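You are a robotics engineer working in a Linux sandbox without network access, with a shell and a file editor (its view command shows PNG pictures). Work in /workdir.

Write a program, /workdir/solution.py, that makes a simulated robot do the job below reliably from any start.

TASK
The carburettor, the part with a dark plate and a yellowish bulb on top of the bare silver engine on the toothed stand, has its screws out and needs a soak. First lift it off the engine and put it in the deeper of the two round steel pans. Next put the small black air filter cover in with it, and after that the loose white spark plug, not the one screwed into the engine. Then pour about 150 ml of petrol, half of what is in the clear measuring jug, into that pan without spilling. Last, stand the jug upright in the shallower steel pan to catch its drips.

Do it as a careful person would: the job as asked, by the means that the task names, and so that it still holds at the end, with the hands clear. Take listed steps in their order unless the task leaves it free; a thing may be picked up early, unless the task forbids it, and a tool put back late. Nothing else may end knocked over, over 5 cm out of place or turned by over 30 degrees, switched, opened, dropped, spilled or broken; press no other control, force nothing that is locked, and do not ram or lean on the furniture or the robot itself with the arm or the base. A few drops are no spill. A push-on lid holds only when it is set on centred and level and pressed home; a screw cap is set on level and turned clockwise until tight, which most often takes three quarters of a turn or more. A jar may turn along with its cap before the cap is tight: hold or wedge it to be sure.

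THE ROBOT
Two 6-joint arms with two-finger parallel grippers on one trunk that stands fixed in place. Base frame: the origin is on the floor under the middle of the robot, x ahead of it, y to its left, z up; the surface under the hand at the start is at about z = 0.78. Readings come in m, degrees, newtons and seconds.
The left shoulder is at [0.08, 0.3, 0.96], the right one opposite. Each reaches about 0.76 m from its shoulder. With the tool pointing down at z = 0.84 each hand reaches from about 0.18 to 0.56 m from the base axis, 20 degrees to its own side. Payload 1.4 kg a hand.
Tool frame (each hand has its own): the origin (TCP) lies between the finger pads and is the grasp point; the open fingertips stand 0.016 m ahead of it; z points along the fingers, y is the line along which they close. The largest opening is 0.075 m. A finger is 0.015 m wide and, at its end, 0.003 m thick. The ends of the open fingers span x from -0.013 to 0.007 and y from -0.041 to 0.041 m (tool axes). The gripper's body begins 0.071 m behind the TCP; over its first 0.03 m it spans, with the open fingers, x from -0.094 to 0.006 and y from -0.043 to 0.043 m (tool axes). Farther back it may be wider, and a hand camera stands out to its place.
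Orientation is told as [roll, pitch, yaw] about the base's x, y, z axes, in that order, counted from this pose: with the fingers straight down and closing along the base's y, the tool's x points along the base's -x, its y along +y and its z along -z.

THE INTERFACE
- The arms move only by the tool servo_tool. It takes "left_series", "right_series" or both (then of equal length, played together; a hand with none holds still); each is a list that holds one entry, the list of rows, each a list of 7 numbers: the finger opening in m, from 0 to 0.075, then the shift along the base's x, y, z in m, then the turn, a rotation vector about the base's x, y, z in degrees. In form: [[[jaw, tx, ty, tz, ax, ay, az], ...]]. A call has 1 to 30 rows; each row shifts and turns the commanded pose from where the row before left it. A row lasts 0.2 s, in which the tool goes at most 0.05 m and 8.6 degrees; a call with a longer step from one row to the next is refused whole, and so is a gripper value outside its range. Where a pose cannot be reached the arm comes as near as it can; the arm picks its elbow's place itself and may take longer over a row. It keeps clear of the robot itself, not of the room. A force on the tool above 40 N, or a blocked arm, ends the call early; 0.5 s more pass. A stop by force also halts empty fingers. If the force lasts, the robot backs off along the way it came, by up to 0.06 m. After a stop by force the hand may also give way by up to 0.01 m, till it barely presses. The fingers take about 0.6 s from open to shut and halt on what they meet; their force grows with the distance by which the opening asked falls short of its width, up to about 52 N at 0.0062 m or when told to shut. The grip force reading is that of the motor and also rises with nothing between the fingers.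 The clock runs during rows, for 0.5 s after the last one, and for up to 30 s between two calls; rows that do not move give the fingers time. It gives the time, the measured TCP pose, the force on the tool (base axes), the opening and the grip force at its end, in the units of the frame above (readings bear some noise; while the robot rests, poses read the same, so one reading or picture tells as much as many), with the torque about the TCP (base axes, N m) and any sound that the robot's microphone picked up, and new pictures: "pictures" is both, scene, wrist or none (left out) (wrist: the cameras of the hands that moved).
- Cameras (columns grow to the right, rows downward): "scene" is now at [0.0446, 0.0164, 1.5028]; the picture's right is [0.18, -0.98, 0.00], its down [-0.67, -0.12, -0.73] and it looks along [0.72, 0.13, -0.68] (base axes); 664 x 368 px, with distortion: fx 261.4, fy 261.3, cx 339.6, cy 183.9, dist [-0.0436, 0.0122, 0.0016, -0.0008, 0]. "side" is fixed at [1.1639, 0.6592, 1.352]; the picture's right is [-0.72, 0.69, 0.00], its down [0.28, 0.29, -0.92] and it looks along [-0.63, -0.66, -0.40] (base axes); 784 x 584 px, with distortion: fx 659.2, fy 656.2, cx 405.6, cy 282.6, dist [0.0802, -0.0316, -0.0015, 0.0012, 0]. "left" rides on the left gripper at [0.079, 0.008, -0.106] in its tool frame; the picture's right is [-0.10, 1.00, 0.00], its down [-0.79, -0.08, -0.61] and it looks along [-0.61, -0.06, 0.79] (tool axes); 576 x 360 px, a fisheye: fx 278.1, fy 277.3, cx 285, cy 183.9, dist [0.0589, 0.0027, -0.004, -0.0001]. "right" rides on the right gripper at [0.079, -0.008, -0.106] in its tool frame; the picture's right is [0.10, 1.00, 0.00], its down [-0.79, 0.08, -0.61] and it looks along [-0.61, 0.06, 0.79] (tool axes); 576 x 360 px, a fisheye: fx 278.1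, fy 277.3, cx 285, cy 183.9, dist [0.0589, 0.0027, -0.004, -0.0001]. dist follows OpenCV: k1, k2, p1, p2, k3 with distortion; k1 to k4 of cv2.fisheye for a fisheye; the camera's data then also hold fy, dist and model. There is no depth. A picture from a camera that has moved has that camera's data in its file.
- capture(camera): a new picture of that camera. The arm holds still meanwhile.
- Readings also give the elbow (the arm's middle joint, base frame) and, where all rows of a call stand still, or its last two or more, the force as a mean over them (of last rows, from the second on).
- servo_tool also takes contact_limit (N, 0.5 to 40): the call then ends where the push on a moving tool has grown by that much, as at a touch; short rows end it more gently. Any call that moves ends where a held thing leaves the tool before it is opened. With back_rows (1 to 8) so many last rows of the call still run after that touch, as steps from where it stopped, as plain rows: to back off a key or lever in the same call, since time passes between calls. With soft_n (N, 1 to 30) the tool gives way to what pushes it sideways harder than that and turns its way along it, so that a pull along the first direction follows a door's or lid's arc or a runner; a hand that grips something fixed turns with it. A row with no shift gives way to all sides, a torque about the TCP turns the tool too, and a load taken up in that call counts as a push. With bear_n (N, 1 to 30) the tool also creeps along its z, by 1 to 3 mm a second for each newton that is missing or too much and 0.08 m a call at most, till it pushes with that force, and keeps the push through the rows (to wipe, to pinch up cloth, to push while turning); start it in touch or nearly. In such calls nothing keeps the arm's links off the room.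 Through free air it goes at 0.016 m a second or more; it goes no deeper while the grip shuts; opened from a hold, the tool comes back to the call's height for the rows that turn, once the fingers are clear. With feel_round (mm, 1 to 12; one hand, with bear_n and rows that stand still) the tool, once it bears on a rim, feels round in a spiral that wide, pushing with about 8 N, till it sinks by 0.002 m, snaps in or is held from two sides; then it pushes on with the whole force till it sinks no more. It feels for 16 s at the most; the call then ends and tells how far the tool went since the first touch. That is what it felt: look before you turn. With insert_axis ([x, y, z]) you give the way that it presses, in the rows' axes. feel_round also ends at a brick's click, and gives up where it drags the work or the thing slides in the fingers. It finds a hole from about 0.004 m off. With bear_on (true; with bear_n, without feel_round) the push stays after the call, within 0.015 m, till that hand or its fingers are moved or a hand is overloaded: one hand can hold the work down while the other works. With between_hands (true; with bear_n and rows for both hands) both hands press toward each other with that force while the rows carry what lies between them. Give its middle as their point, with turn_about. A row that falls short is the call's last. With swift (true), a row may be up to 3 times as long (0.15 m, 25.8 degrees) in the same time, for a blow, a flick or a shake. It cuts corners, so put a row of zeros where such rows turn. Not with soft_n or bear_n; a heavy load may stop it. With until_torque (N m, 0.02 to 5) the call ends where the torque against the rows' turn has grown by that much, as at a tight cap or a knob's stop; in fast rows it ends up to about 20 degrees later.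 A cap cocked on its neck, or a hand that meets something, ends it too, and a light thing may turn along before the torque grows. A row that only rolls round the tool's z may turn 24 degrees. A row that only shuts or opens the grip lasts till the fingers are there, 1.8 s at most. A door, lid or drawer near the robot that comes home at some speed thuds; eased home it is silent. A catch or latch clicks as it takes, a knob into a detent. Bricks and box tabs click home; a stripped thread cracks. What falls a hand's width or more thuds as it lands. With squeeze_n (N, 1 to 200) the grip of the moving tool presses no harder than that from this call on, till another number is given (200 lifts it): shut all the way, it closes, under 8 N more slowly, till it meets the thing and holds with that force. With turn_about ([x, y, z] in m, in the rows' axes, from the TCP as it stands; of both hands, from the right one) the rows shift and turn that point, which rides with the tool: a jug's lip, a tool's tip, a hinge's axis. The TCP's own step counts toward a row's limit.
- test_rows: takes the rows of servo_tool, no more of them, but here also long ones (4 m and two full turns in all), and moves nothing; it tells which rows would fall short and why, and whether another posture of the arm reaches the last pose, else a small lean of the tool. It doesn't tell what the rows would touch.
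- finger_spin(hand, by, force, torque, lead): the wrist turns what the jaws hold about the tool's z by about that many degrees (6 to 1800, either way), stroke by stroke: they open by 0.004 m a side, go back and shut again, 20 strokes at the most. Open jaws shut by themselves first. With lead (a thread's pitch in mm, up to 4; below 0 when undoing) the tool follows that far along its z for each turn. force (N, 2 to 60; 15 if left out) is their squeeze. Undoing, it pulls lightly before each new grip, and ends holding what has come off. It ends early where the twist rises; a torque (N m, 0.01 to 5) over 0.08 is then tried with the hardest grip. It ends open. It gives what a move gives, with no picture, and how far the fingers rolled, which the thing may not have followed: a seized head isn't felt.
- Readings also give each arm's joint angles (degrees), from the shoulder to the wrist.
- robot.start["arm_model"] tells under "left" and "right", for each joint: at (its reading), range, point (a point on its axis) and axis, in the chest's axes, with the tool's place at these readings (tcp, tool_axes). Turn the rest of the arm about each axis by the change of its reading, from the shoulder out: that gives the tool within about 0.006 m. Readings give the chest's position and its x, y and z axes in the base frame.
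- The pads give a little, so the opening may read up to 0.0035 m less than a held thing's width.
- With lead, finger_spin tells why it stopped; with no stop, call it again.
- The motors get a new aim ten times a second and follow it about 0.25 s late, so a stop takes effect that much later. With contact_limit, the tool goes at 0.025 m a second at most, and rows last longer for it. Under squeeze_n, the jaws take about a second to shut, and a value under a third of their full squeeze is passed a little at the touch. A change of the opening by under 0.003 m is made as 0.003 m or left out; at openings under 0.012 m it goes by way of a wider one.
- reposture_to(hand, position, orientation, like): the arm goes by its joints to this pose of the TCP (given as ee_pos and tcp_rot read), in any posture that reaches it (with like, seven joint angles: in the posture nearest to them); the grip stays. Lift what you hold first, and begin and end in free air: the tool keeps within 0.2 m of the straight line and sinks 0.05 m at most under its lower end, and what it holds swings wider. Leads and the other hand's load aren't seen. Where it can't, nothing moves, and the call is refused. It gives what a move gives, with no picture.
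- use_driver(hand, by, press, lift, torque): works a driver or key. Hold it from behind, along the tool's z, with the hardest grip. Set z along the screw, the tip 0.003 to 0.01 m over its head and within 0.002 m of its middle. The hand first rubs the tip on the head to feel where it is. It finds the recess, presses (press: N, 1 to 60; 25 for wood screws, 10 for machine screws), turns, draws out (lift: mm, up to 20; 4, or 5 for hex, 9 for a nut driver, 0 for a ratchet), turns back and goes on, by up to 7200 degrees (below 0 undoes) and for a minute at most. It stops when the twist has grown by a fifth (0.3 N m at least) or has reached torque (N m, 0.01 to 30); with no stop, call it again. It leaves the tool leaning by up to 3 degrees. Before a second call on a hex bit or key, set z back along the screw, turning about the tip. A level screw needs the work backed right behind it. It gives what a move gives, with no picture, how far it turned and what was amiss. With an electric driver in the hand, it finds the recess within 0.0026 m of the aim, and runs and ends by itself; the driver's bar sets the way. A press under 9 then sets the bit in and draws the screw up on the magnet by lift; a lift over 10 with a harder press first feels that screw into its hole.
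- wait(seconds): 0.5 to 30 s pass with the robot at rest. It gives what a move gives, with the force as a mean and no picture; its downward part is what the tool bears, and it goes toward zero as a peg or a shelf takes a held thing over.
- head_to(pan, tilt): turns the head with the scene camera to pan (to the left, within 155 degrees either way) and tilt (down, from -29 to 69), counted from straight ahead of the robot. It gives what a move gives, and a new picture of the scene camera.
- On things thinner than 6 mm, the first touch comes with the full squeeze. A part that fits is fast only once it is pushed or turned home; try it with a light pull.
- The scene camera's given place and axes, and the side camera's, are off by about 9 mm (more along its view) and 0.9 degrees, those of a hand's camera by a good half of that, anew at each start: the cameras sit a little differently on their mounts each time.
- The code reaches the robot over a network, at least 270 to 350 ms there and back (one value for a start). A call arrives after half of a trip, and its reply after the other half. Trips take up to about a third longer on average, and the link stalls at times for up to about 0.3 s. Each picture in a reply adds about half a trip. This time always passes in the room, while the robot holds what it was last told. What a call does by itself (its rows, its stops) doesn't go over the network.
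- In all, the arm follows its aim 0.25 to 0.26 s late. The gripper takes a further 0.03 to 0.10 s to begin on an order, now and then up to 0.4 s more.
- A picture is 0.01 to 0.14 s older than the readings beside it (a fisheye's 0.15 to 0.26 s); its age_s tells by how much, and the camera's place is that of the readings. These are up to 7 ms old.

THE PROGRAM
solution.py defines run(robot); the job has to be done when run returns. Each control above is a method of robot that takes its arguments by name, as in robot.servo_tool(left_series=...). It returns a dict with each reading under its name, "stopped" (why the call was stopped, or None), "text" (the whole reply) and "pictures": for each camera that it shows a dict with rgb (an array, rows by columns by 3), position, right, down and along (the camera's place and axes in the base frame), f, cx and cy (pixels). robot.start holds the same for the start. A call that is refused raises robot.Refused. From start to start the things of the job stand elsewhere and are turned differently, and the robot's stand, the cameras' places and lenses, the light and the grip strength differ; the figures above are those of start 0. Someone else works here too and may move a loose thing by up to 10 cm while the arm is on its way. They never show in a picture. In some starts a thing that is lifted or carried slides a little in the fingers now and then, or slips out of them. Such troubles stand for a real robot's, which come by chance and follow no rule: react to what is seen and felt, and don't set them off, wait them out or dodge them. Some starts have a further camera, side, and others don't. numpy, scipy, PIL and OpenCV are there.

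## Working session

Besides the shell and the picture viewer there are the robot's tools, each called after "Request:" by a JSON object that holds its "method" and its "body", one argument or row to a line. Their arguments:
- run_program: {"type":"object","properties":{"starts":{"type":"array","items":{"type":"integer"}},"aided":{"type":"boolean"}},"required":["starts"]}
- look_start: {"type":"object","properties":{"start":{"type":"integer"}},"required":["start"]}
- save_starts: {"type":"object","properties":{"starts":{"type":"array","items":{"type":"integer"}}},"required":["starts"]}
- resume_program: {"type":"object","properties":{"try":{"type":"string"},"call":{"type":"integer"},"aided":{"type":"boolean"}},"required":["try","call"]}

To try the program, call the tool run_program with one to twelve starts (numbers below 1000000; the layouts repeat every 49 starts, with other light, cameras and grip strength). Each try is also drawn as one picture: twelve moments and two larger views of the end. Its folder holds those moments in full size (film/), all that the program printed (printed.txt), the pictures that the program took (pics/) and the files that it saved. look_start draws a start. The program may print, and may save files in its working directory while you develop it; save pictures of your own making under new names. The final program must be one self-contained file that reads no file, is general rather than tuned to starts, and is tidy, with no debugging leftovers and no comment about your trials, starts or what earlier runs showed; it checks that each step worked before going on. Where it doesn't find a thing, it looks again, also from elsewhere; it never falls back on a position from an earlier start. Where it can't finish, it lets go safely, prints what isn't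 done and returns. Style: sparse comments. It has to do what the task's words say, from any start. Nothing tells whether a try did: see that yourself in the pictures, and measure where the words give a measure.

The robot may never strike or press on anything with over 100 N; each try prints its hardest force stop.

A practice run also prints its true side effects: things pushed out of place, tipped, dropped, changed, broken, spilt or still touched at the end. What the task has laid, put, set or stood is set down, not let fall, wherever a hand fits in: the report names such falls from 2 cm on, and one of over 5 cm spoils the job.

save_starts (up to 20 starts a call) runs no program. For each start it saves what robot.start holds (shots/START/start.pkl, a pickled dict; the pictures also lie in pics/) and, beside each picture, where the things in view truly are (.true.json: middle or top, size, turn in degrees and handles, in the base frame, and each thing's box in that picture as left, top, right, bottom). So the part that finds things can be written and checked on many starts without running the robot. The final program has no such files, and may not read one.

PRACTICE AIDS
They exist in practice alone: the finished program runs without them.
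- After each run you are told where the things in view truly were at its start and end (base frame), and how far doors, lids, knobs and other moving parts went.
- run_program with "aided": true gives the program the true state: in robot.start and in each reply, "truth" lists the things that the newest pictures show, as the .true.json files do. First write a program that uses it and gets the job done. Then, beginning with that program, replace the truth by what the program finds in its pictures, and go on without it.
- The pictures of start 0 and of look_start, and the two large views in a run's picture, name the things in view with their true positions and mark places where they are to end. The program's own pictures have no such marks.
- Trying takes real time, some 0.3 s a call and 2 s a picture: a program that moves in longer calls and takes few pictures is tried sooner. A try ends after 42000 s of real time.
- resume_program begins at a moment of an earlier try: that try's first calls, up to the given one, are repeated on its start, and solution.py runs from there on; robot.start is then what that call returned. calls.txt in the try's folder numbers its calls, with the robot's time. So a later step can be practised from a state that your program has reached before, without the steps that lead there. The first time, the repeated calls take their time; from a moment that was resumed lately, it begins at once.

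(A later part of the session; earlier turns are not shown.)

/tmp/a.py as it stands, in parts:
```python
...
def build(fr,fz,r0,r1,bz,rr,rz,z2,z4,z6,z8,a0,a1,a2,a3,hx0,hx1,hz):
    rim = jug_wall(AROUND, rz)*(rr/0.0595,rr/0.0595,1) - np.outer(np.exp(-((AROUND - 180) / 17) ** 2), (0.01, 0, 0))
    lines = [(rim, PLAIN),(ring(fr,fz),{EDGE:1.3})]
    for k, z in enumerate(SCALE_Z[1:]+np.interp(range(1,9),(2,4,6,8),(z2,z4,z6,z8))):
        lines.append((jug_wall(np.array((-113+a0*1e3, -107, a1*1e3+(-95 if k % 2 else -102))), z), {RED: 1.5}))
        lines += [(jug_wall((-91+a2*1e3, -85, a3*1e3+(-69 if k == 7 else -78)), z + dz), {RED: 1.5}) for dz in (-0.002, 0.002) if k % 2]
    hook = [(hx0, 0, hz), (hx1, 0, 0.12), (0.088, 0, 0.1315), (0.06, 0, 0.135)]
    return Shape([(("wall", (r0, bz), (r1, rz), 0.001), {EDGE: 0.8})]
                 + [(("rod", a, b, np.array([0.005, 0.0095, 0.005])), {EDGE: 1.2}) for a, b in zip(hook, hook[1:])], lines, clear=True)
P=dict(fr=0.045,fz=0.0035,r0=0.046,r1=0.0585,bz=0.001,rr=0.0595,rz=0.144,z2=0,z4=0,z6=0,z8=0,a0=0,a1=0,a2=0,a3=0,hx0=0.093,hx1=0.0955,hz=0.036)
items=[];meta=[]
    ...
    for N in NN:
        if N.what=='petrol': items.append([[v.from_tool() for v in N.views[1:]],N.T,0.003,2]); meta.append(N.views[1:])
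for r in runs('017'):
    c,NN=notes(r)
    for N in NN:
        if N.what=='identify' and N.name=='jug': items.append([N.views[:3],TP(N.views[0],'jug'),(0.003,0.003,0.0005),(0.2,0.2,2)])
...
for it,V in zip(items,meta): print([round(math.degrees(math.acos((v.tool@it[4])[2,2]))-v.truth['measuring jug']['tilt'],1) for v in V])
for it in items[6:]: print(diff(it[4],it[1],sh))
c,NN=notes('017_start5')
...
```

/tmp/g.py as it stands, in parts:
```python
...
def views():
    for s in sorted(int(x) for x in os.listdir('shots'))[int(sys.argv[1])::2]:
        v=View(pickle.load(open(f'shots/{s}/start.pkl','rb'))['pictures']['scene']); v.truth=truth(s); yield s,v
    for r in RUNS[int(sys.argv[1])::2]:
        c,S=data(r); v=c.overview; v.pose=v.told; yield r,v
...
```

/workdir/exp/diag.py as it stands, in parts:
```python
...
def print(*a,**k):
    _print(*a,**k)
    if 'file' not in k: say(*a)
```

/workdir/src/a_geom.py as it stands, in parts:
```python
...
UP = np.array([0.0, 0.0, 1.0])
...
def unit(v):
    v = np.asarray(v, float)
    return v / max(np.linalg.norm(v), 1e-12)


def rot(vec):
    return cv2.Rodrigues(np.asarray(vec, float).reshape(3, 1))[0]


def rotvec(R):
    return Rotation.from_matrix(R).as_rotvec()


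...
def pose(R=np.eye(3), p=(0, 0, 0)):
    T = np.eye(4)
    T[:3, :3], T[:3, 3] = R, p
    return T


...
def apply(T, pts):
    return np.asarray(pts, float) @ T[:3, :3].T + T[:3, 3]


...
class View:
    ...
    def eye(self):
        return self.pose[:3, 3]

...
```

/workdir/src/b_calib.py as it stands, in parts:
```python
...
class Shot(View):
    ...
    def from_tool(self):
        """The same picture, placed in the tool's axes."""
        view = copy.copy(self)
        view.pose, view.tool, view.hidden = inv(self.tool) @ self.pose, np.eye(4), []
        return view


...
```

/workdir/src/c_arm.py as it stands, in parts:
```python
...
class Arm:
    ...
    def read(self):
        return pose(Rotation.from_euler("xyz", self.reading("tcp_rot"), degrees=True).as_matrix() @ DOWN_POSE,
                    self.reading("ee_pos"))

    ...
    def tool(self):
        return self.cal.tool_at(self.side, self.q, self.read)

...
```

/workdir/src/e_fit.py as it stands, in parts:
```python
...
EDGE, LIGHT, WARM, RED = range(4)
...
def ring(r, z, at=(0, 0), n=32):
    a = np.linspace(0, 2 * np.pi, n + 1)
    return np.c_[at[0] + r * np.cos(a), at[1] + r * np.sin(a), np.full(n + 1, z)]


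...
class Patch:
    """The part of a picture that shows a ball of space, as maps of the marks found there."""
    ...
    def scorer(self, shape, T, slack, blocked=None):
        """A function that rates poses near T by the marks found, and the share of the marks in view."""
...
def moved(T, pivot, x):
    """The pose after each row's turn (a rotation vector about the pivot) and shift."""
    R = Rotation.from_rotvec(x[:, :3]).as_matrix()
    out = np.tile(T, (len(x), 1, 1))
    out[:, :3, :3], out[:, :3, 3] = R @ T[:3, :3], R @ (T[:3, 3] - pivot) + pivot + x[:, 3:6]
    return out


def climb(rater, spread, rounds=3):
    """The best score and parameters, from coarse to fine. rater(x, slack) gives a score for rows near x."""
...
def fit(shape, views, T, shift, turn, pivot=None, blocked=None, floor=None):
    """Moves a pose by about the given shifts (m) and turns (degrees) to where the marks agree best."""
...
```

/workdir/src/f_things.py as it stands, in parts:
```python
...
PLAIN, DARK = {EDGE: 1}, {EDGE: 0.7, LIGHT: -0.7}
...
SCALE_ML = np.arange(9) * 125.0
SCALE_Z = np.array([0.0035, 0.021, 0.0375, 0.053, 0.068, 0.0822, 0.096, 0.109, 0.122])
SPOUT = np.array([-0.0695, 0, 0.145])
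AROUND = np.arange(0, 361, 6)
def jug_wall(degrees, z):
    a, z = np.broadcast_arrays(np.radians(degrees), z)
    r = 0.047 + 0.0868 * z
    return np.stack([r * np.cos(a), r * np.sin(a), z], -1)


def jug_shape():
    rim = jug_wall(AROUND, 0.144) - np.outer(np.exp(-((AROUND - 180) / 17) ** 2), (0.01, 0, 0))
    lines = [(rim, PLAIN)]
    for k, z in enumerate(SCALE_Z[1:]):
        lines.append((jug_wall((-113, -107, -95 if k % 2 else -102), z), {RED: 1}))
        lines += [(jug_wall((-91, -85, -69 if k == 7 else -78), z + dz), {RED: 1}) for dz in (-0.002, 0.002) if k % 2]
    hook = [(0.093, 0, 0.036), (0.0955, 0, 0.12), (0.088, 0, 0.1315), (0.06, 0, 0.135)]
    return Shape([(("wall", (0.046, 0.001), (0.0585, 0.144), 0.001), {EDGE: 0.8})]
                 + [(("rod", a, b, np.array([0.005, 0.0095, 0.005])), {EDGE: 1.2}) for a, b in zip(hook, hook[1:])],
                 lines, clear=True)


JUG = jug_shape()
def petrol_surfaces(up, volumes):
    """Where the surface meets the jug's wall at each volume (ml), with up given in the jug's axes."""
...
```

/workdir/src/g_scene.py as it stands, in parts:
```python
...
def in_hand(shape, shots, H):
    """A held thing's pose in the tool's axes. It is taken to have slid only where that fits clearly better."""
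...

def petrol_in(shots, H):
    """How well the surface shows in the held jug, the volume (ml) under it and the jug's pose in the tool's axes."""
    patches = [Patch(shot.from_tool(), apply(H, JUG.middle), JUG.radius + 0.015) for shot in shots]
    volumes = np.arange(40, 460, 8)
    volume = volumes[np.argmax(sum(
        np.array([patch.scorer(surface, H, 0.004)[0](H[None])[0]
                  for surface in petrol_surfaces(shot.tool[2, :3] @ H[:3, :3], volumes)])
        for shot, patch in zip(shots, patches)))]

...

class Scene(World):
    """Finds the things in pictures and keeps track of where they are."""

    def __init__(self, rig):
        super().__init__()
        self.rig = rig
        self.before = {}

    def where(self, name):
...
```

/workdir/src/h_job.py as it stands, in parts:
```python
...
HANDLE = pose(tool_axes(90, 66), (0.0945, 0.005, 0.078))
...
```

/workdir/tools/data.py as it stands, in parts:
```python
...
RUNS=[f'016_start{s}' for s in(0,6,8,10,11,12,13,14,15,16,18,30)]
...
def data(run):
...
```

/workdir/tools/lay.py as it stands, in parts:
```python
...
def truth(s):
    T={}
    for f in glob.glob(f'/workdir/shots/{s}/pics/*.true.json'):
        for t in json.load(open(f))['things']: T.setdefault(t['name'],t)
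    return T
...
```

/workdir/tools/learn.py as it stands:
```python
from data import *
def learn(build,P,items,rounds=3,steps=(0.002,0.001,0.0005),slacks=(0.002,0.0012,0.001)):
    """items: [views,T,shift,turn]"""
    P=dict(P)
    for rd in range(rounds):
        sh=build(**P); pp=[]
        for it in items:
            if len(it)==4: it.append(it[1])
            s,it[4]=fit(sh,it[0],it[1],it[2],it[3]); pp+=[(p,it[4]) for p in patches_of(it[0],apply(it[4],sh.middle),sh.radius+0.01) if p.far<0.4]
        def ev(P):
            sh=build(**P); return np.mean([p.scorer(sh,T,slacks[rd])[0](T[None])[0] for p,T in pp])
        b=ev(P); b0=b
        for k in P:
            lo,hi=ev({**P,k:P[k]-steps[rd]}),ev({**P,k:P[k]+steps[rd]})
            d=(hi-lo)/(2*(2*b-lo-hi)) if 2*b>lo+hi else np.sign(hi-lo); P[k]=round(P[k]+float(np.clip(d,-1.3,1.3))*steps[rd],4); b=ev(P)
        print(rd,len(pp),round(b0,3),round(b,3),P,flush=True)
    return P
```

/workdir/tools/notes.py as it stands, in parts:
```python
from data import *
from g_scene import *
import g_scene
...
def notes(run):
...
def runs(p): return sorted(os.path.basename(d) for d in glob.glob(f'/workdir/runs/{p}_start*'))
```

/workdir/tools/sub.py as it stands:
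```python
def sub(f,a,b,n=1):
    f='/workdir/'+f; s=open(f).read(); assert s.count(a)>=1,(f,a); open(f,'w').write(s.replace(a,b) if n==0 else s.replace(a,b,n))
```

View /workdir/v/m.png

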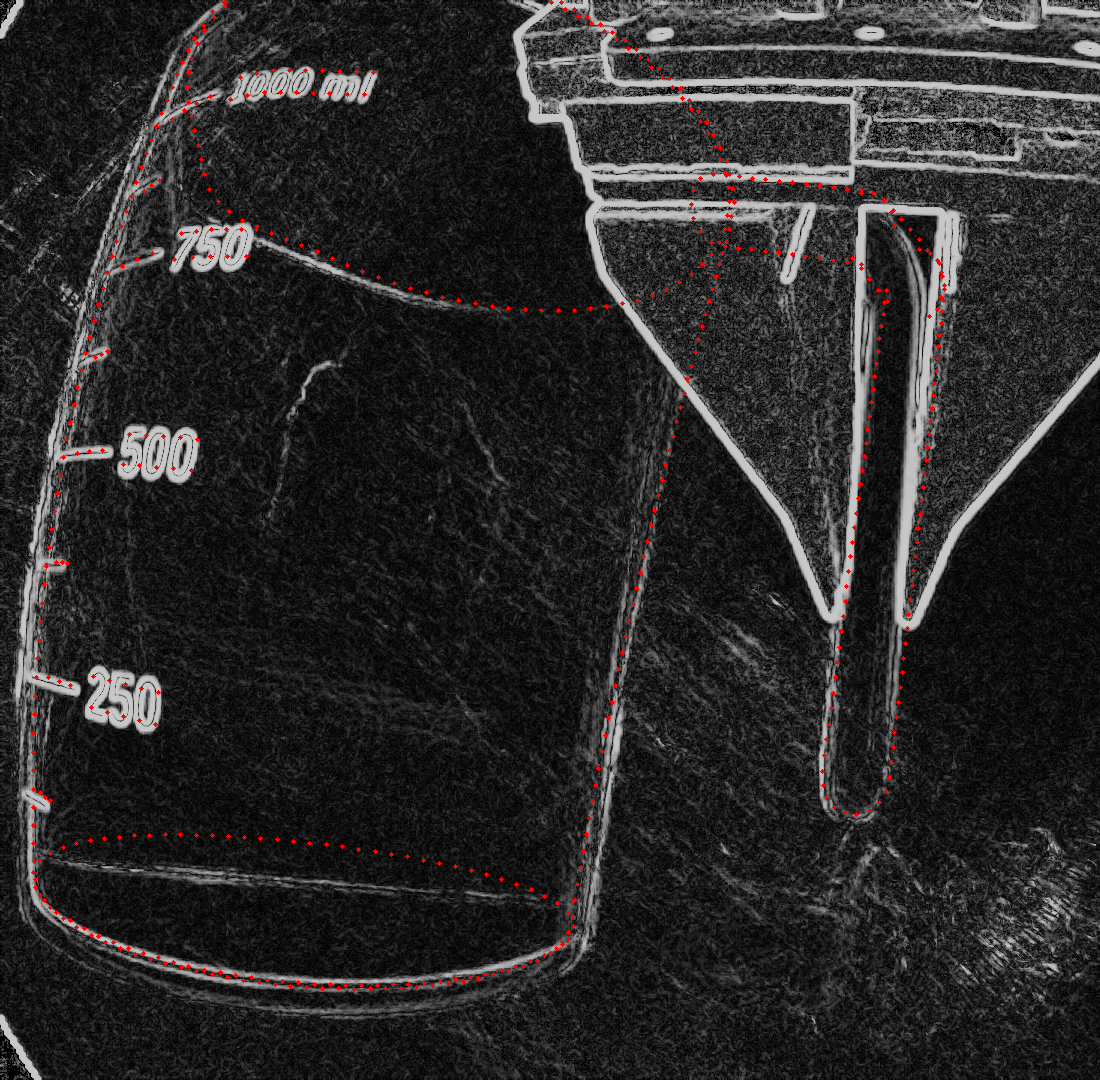

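```bash
cd /workdir; python - <<'E'
s=open('/tmp/a.py').read()
s=s.replace("P=dict(fr=0.045,fz=0.0035,r0=0.046,r1=0.0585,","P=dict(fr=0.047,fz=0.004,r0=0.047,r1=0.0595,")
s=s.replace("        if N.what=='petrol': items.append([[v.from_tool() for v in N.views[1:]],N.T,0.003,2]); meta.append(N.views[1:])",
"""        if N.what=='petrol':
            d=np.mean([v.truth['measuring jug']['tilt']-math.degrees(math.acos((v.tool@N.T)[2,2])) for v in N.views[1:]])
            H=N.T@pose(p=UP*0.07)@pose(rot(-Y*math.radians(d)))@pose(p=-UP*0.07)
            items.append([[v.from_tool() for v in N.views[1:]],H,0.003,(1,2,0.1)]); meta.append(N.views[1:])""")
s=s.replace("for it in items[6:]","for it,V in zip(items,meta): H=fit(sh,it[0],it[1],0.003,3)[1]; print('free',[round(math.degrees(math.acos((v.tool@H)[2,2]))-v.truth['measuring jug']['tilt'],1) for v in V])\nfor it in items[6:]")
s=s.replace("(r0, bz)","(r0, 0.001)")
open('/tmp/a.py','w').write(s)
E
time python /tmp/a.py
```

```text
0 27 0.258 0.279 {'fr': 0.0483, 'fz': 0.0047, 'r0': 0.0474, 'r1': 0.0593, 'bz': 0.001, 'rr': 0.0588, 'rz': 0.145, 'z2': -0.001, 'z4': -0.0005, 'z6': 0.0, 'z8': 0.0001, 'a0': 0.0006, 'a1': -0.0004, 'a2': -0.0013, 'a3': 0.0013, 'hx0': 0.0932, 'hx1': 0.0965, 'hz': 0.0353}
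1 27 0.271 0.276 {'fr': 0.049, 'fz': 0.0049, 'r0': 0.0475, 'r1': 0.059, 'bz': 0.001, 'rr': 0.0588, 'rz': 0.1454, 'z2': -0.0013, 'z4': -0.0005, 'z6': -0.0, 'z8': 0.0001, 'a0': 0.0012, 'a1': -0.0013, 'a2': -0.002, 'a3': 0.0022, 'hx0': 0.0932, 'hx1': 0.0965, 'hz': 0.035}
2 27 0.277 0.279 {'fr': 0.0495, 'fz': 0.0051, 'r0': 0.0475, 'r1': 0.0588, 'bz': 0.001, 'rr': 0.0588, 'rz': 0.1456, 'z2': -0.0014, 'z4': -0.0006, 'z6': -0.0, 'z8': 0.0002, 'a0': 0.0011, 'a1': -0.0008, 'a2': -0.0022, 'a3': 0.0021, 'hx0': 0.0932, 'hx1': 0.0964, 'hz': 0.0355}
[-0.5, 0.2]
[-0.2, -0.2]
[-0.4, -0.2]
[-0.4, 0.6]
[-0.4, 0.1]
[0.1, -0.3]
free [-0.6, 0.1]
free [-1.0, -0.9]
free [-0.2, 0.0]
free [-1.5, -0.5]
free [0.9, 1.4]
free [-0.6, -0.9]
[-0.  -5.4  0.1 -0.1  0.1 -0.6]
[-0.3 -1.4  0.4 -0.2  0.1 -0.1]
[ 0.3 -1.9  0.3 -0.2  0.2  0.5]
[ 2.   0.1  0.2 -0.  -0.1 -1.3]
[ 0.6 -1.  -0.  -0.1 -0.  -0.3]
real	0m41.231s
user	0m48.858s
sys	0m1.861s
```

View /workdir/v/m.png

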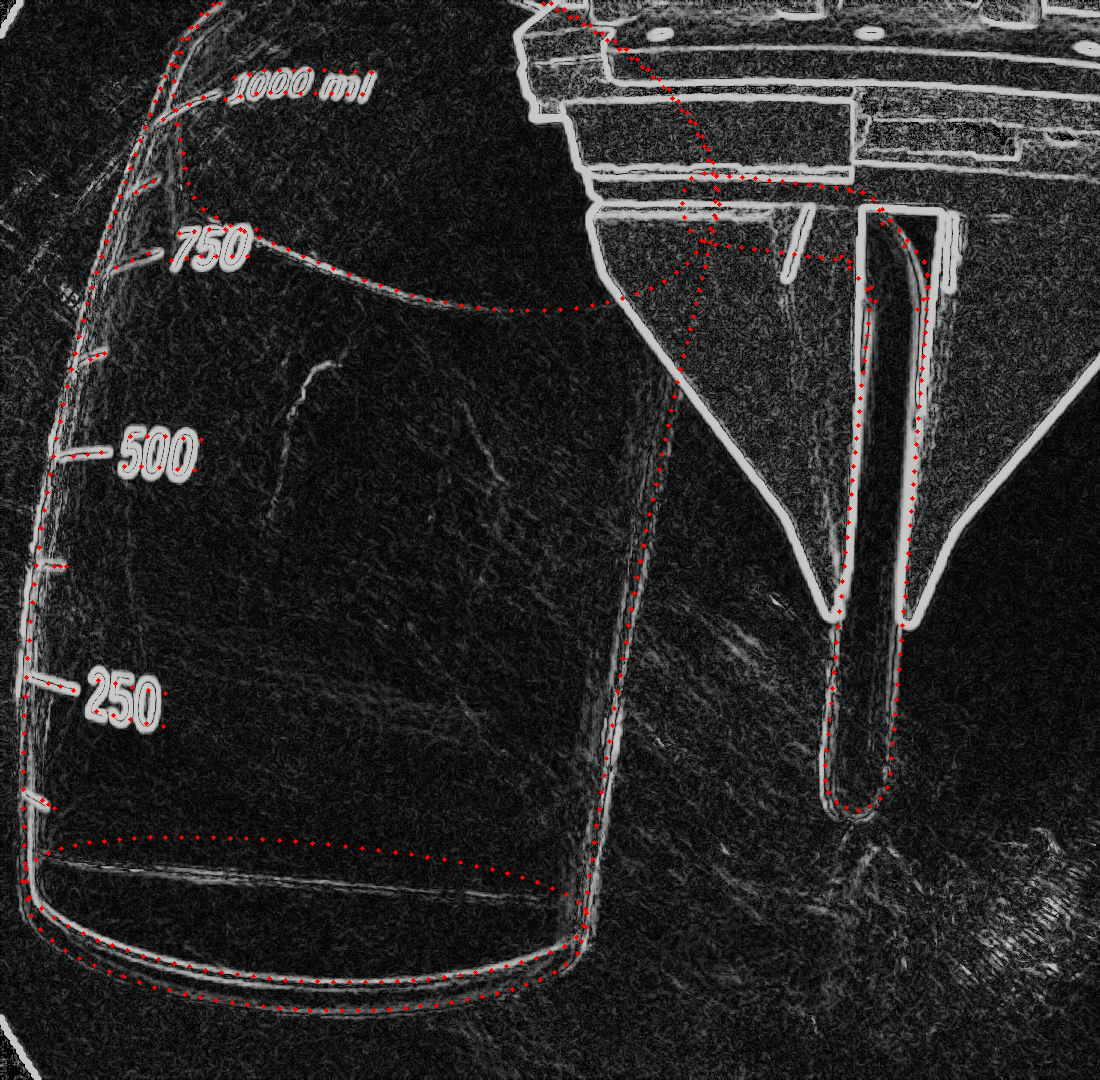

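```bash
cd /workdir; python - <<'E'
import sys; sys.path.insert(0,'tools')
from sub import sub
t='src/f_things.py'
sub(t,'[0.0035, 0.021, 0.0375, 0.053, 0.068, 0.0822, 0.096, 0.109, 0.122]','[0.0018, 0.0195, 0.0362, 0.0522, 0.0674, 0.082, 0.096, 0.1093, 0.1222]')
sub(t,'r = 0.047 + 0.0868 * z','r = 0.0481 + 0.079 * z')
sub(t,'jug_wall(AROUND, 0.144) - np','jug_wall(AROUND, 0.145) * (0.99, 0.99, 1) - np')
sub(t,'lines = [(rim, PLAIN)]','lines = [(rim, PLAIN), (ring(0.0492, 0.005), {EDGE: 0.8})]')
sub(t,'(-113, -107, -95 if k % 2 else -102), z), {RED: 1}','(-112, -107, -96 if k % 2 else -103), z), {RED: 1.3}')
sub(t,'(-91, -85, -69 if k == 7 else -78), z + dz), {RED: 1})','(-93, -85, -67 if k == 7 else -76), z + dz), {RED: 1.3})')
sub(t,'(0.093, 0, 0.036), (0.0955, 0, 0.12)','(0.0932, 0, 0.0355), (0.0964, 0, 0.12)')
sub(t,'(0.046, 0.001), (0.0585, 0.144)','(0.0475, 0.001), (0.0588, 0.1445)')
s=open('src/g_scene.py').read()
a=s.index('def petrol_in('); b=s.index('class Scene')
s=s[:a]+'''def petrol_in(shot, H):
    """How well the surface shows in the held jug, and the volume (ml) under it."""
    patch, up = Patch(shot.from_tool(), apply(H, JUG.middle), JUG.radius + 0.015), shot.tool[2, :3]
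    volumes = np.arange(40, 460, 8)
    volume = volumes[np.argmax([patch.scorer(surface, H, 0.003)[0](H[None])[0]
                                for surface in petrol_surfaces(up @ H[:3, :3], volumes)])]

    def state(x):
        """Rows hold the jug's turn and shift, the error of the vertical and the change of the volume."""
        poses = moved(H, np.zeros(3), x)
        return poses, np.einsum("ni,nij->nj", up + np.cross(x[:, 6:9], up), poses[:, :3, :3])

    def rater(near, slack, jug_weight=1.5):
        (P,), (was,) = state(near[None])
        jug, surface = (patch.scorer(shape, P, slack)[0] for shape in (JUG, *petrol_surfaces(was, [volume + near[9]])))

        def rate(x):
            poses, ups = state(x)
            shear = np.tile(np.eye(4), (len(x), 1, 1))
            shear[:, 2, :2] = was[:2] / was[2] - ups[:, :2] / ups[:, 2:]
            shear[:, 2, 3] = (x[:, 9] - near[9]) * SCALE_Z[4] / SCALE_ML[4]
            return jug_weight * jug(poses) + surface(poses @ shear)

        return rate

    best = climb(rater, np.r_[np.radians([2] * 3), [0.002] * 3, np.radians([1] * 3), 25], rounds=8)[1]
    return rater(best, 0.001, 0)(best[None])[0], volume + best[9]


'''+s[b:]
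open('src/g_scene.py','w').write(s)
E
cat > /tmp/a.py <<'E'
import sys; sys.path.insert(0,'/workdir/tools')
from notes import *
for r in runs('017'):
    c,NN=notes(r)
    for N in [N for N in NN if N.what=='petrol']:
        t=time.time(); H=in_hand(JUG,N.views,N.T)
        print(r,[np.round(petrol_in(v,H),2).tolist() for v in N.views],[round(math.degrees(math.acos((v.tool@H)[2,2]))-v.truth['measuring jug']['tilt'],1) for v in N.views],[round(math.degrees(math.acos((v.tool@in_hand(JUG,[v],N.T))[2,2]))-v.truth['measuring jug']['tilt'],1) for v in N.views],round(time.time()-t))
E
python /tmp/a.py
```

```text
017_start2 [[0.57, 305.88], [0.54, 302.92], [0.55, 302.31]] [-0.2, -0.6, 0.1] [-0.2, -0.6, -0.0] 5
017_start2 [[0.54, 298.95], [0.56, 302.38], [0.55, 300.86]] [-0.8, -0.9, -0.9] [-0.8, -0.6, -1.3] 5
017_start5 [[0.58, 297.82], [0.59, 302.57], [0.57, 295.73]] [-1.5, -2.2, -1.9] [-1.2, -0.7, -2.8] 5
017_start5 [[0.49, 298.5], [0.58, 297.18], [0.53, 300.81]] [-1.5, -2.0, -1.0] [-2.1, -1.9, -0.8] 7
017_start9 [[0.57, 306.64], [0.53, 303.08], [0.56, 311.68]] [2.0, 1.5, 2.0] [0.3, -0.4, 2.9] 6
017_start9 [[0.56, 295.6], [0.57, 297.16], [0.5, 300.89]] [-0.8, -0.4, -0.7] [2.3, -0.5, -0.7] 6
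```

```bash
cd /workdir; python - <<'E'
import sys; sys.path.insert(0,'tools')
from sub import sub
sub('src/g_scene.py','[0], volume + best[9]\n','[0], volume + best[9], *state(best[None])\n')
E
cat > /tmp/a.py <<'E'
import sys; sys.path.insert(0,'/workdir/tools')
from notes import *
import e_fit
for r in runs('017'):
    c,NN=notes(r)
    for N in [N for N in NN if N.what=='petrol']:
        O=[petrol_in(v,N.T) for v in N.views]; tt=np.array([v.truth['measuring jug']['tilt'] for v in N.views])
        e_fit.climb.__defaults__=(10,)
        F=[fit(JUG,[v.from_tool()],N.T,0.003,3,np.zeros(3)) for v in N.views]
        print(r,[round(o[1]) for o in O],'surf',(np.degrees([math.acos(unit(o[3][0])[2]) for o in O])-tt).round(1),'tool',(np.degrees([math.acos((v.tool@o[2][0])[2,2]) for o,v in zip(O,N.views)])-tt).round(1),'long fit',(np.degrees([math.acos((v.tool@o[1])[2,2]) for o,v in zip(F,N.views)])-tt).round(1),[round(f[0],2) for f in F])
E
python /tmp/a.py
```

```text
017_start2 [304, 305, 300] surf [-0.5  0.2 -0.3] tool [-0.7 -0.5 -0.5] long fit [-0.1 -1.9 -0.9] [0.47, 0.46, 0.45]
017_start2 [302, 300, 304] surf [-0.9 -0.6 -0.8] tool [-0.9 -0.6 -1.1] long fit [-1.  -0.9 -1.4] [0.44, 0.45, 0.45]
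017_start5 [297, 303, 293] surf [-2.2 -1.9 -1.9] tool [-2.  -2.3 -2.9] long fit [-1.3 -2.  -2.8] [0.45, 0.45, 0.44]
017_start5 [304, 298, 35] surf [-1.4 -1.9 -2.4] tool [-1.6 -1.8 -2.3] long fit [-1.9 -1.7 -0.7] [0.38, 0.47, 0.46]
017_start9 [307, 306, 307] surf [1.1 1.6 2. ] tool [1.7 2.  2.7] long fit [1.3 1.5 2.5] [0.5, 0.42, 0.39]
017_start9 [303, 296, 309] surf [0.9 1.3 1.8] tool [1.8 1.4 1.8] long fit [2.3 1.2 1.7] [0.43, 0.44, 0.44]
```

```bash
cd /workdir; cat > /tmp/a.py <<'E'
import sys; sys.path.insert(0,'/workdir/tools')
from notes import *
def d(v): return round(v.truth['measuring jug']['tilt']-math.degrees(math.asin(abs(v.tool[2,1]))),1)
for r in runs('017'):
    c,NN=notes(r)
    print(r,[d(v) for N in NN if N.what=='in_hand' and N.name=='jug' for v in N.views], [np.degrees(rotvec(N.out[:3,:3]@HANDLE[:3,:3])).round(1).tolist() for N in NN if N.what=='in_hand' and N.name=='jug'])
for r in RUNS:
    c,S=data(r); print(r,[(v.truth['measuring jug']['tilt'],d(v)) for v in S if v.name in('jug held','jug tilted') and v.opening>0.008 and v.truth['measuring jug']['tilt']>12])
E
python /tmp/a.py
```

```text
Traceback (most recent call last):
  File "/tmp/a.py", line 6, in <module>
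    print(r,[d(v) for N in NN if N.what=='in_hand' and N.name=='jug' for v in N.views], [np.degrees(rotvec(N.out[:3,:3]@HANDLE[:3,:3])).round(1).tolist() for N in NN if N.what=='in_hand' and N.name=='jug'])
                                                                                                                        ^^^^^^
NameError: name 'HANDLE' is not defined
```

```bash
cd /workdir; sed -i 's/^from g_scene import \*/from h_job import */' tools/notes.py; python /tmp/a.py
```

```text
017_start2 [1.1, 2.3, 2.7, 2.0, 2.3, 2.6, 2.9, 2.7, 1.7] [[-1.5, -0.9, -1.6], [-1.2, -1.1, -2.2], [-2.6, 0.0, -3.5], [-2.2, -0.9, -2.4], [-2.1, -0.1, -0.7]]
017_start5 [2.4, 2.0, 2.6, 2.3, 2.4, 2.6, 3.1, 2.1, 1.4] [[0.0, -0.5, -0.9], [-0.4, -1.2, 0.2], [-2.1, -0.3, -1.4], [-1.9, 0.2, -1.4], [-1.4, 0.9, -2.2]]
017_start9 [2.6, 2.6, 2.8, 2.4, 3.0, 3.0, 2.6, 3.0, -1.1] [[0.6, -0.7, -1.8], [0.5, 0.7, -4.3], [1.2, 0.9, -4.7], [-0.3, 0.2, -4.2], [0.7, -0.1, -3.4]]
016_start0 [(34, 2.8)]
016_start6 [(35, 3.9)]
016_start8 [(34, 3.0)]
016_start10 [(31, 2.2)]
016_start11 [(33, 2.6)]
016_start12 [(34, 2.2)]
016_start13 [(34, 2.3)]
016_start14 [(34, 2.0)]
016_start15 [(34, 2.9)]
016_start16 [(34, 2.6)]
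016_start18 [(33, 2.8)]
016_start30 [(34, 2.6)]
```

```bash
cd /workdir && wc -l src/* exp/* tools/* && ls
```

```text
   244 src/a_geom.py
   283 src/b_calib.py
   131 src/c_arm.py
   183 src/d_plan.py
   263 src/e_fit.py
   113 src/f_things.py
   188 src/g_scene.py
   528 src/h_job.py
    54 exp/base.py
    55 exp/common.py
    54 exp/diag.py
     7 exp/dry.py
    41 exp/e1.py
    23 exp/e2.py
    40 exp/e3.py
    33 exp/e4.py
   129 exp/e5.py
   172 exp/e6.py
    18 exp/e7.py
   175 exp/e8.py
    24 exp/wrap.py
     8 tools/build.py
    57 tools/data.py
    53 tools/dev.py
    29 tools/f1.py
    27 tools/f2.py
    14 tools/fake.py
    40 tools/fitmodel.py
    16 tools/g1.py
     9 tools/g2.py
     9 tools/h1.py
    10 tools/hd.py
    13 tools/hv.py
    11 tools/inh.py
    17 tools/lay.py
    17 tools/learn.py
     6 tools/logio.py
    11 tools/ls.py
     2 tools/mkexp.sh
    46 tools/mkmap.py
    19 tools/mont.py
    31 tools/notes.py
    13 tools/p1.py
    18 tools/p2.py
    22 tools/p3.py
    20 tools/p4.py
    15 tools/p5.py
    13 tools/p6.py
     4 tools/par.sh
     8 tools/prep.py
    11 tools/s1.py
    21 tools/s2.py
    14 tools/s3.py
    24 tools/s4.py
    27 tools/s5.py
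    20 tools/s6.py
    39 tools/shapes.py
    51 tools/sim.py
     2 tools/sub.py
    20 tools/tball.py
    26 tools/tcal.py
    17 tools/tik.py
    21 tools/tips.py
    14 tools/tips2.py
    19 tools/tops.py
     8 tools/tr.py
    14 tools/wet.py
    39 tools/wristcal.py
  3703 total
exp
map.pkl
mode.txt
old
pics
prep.pkl
runs
shots
solution.py
src
start0
tools
v
```

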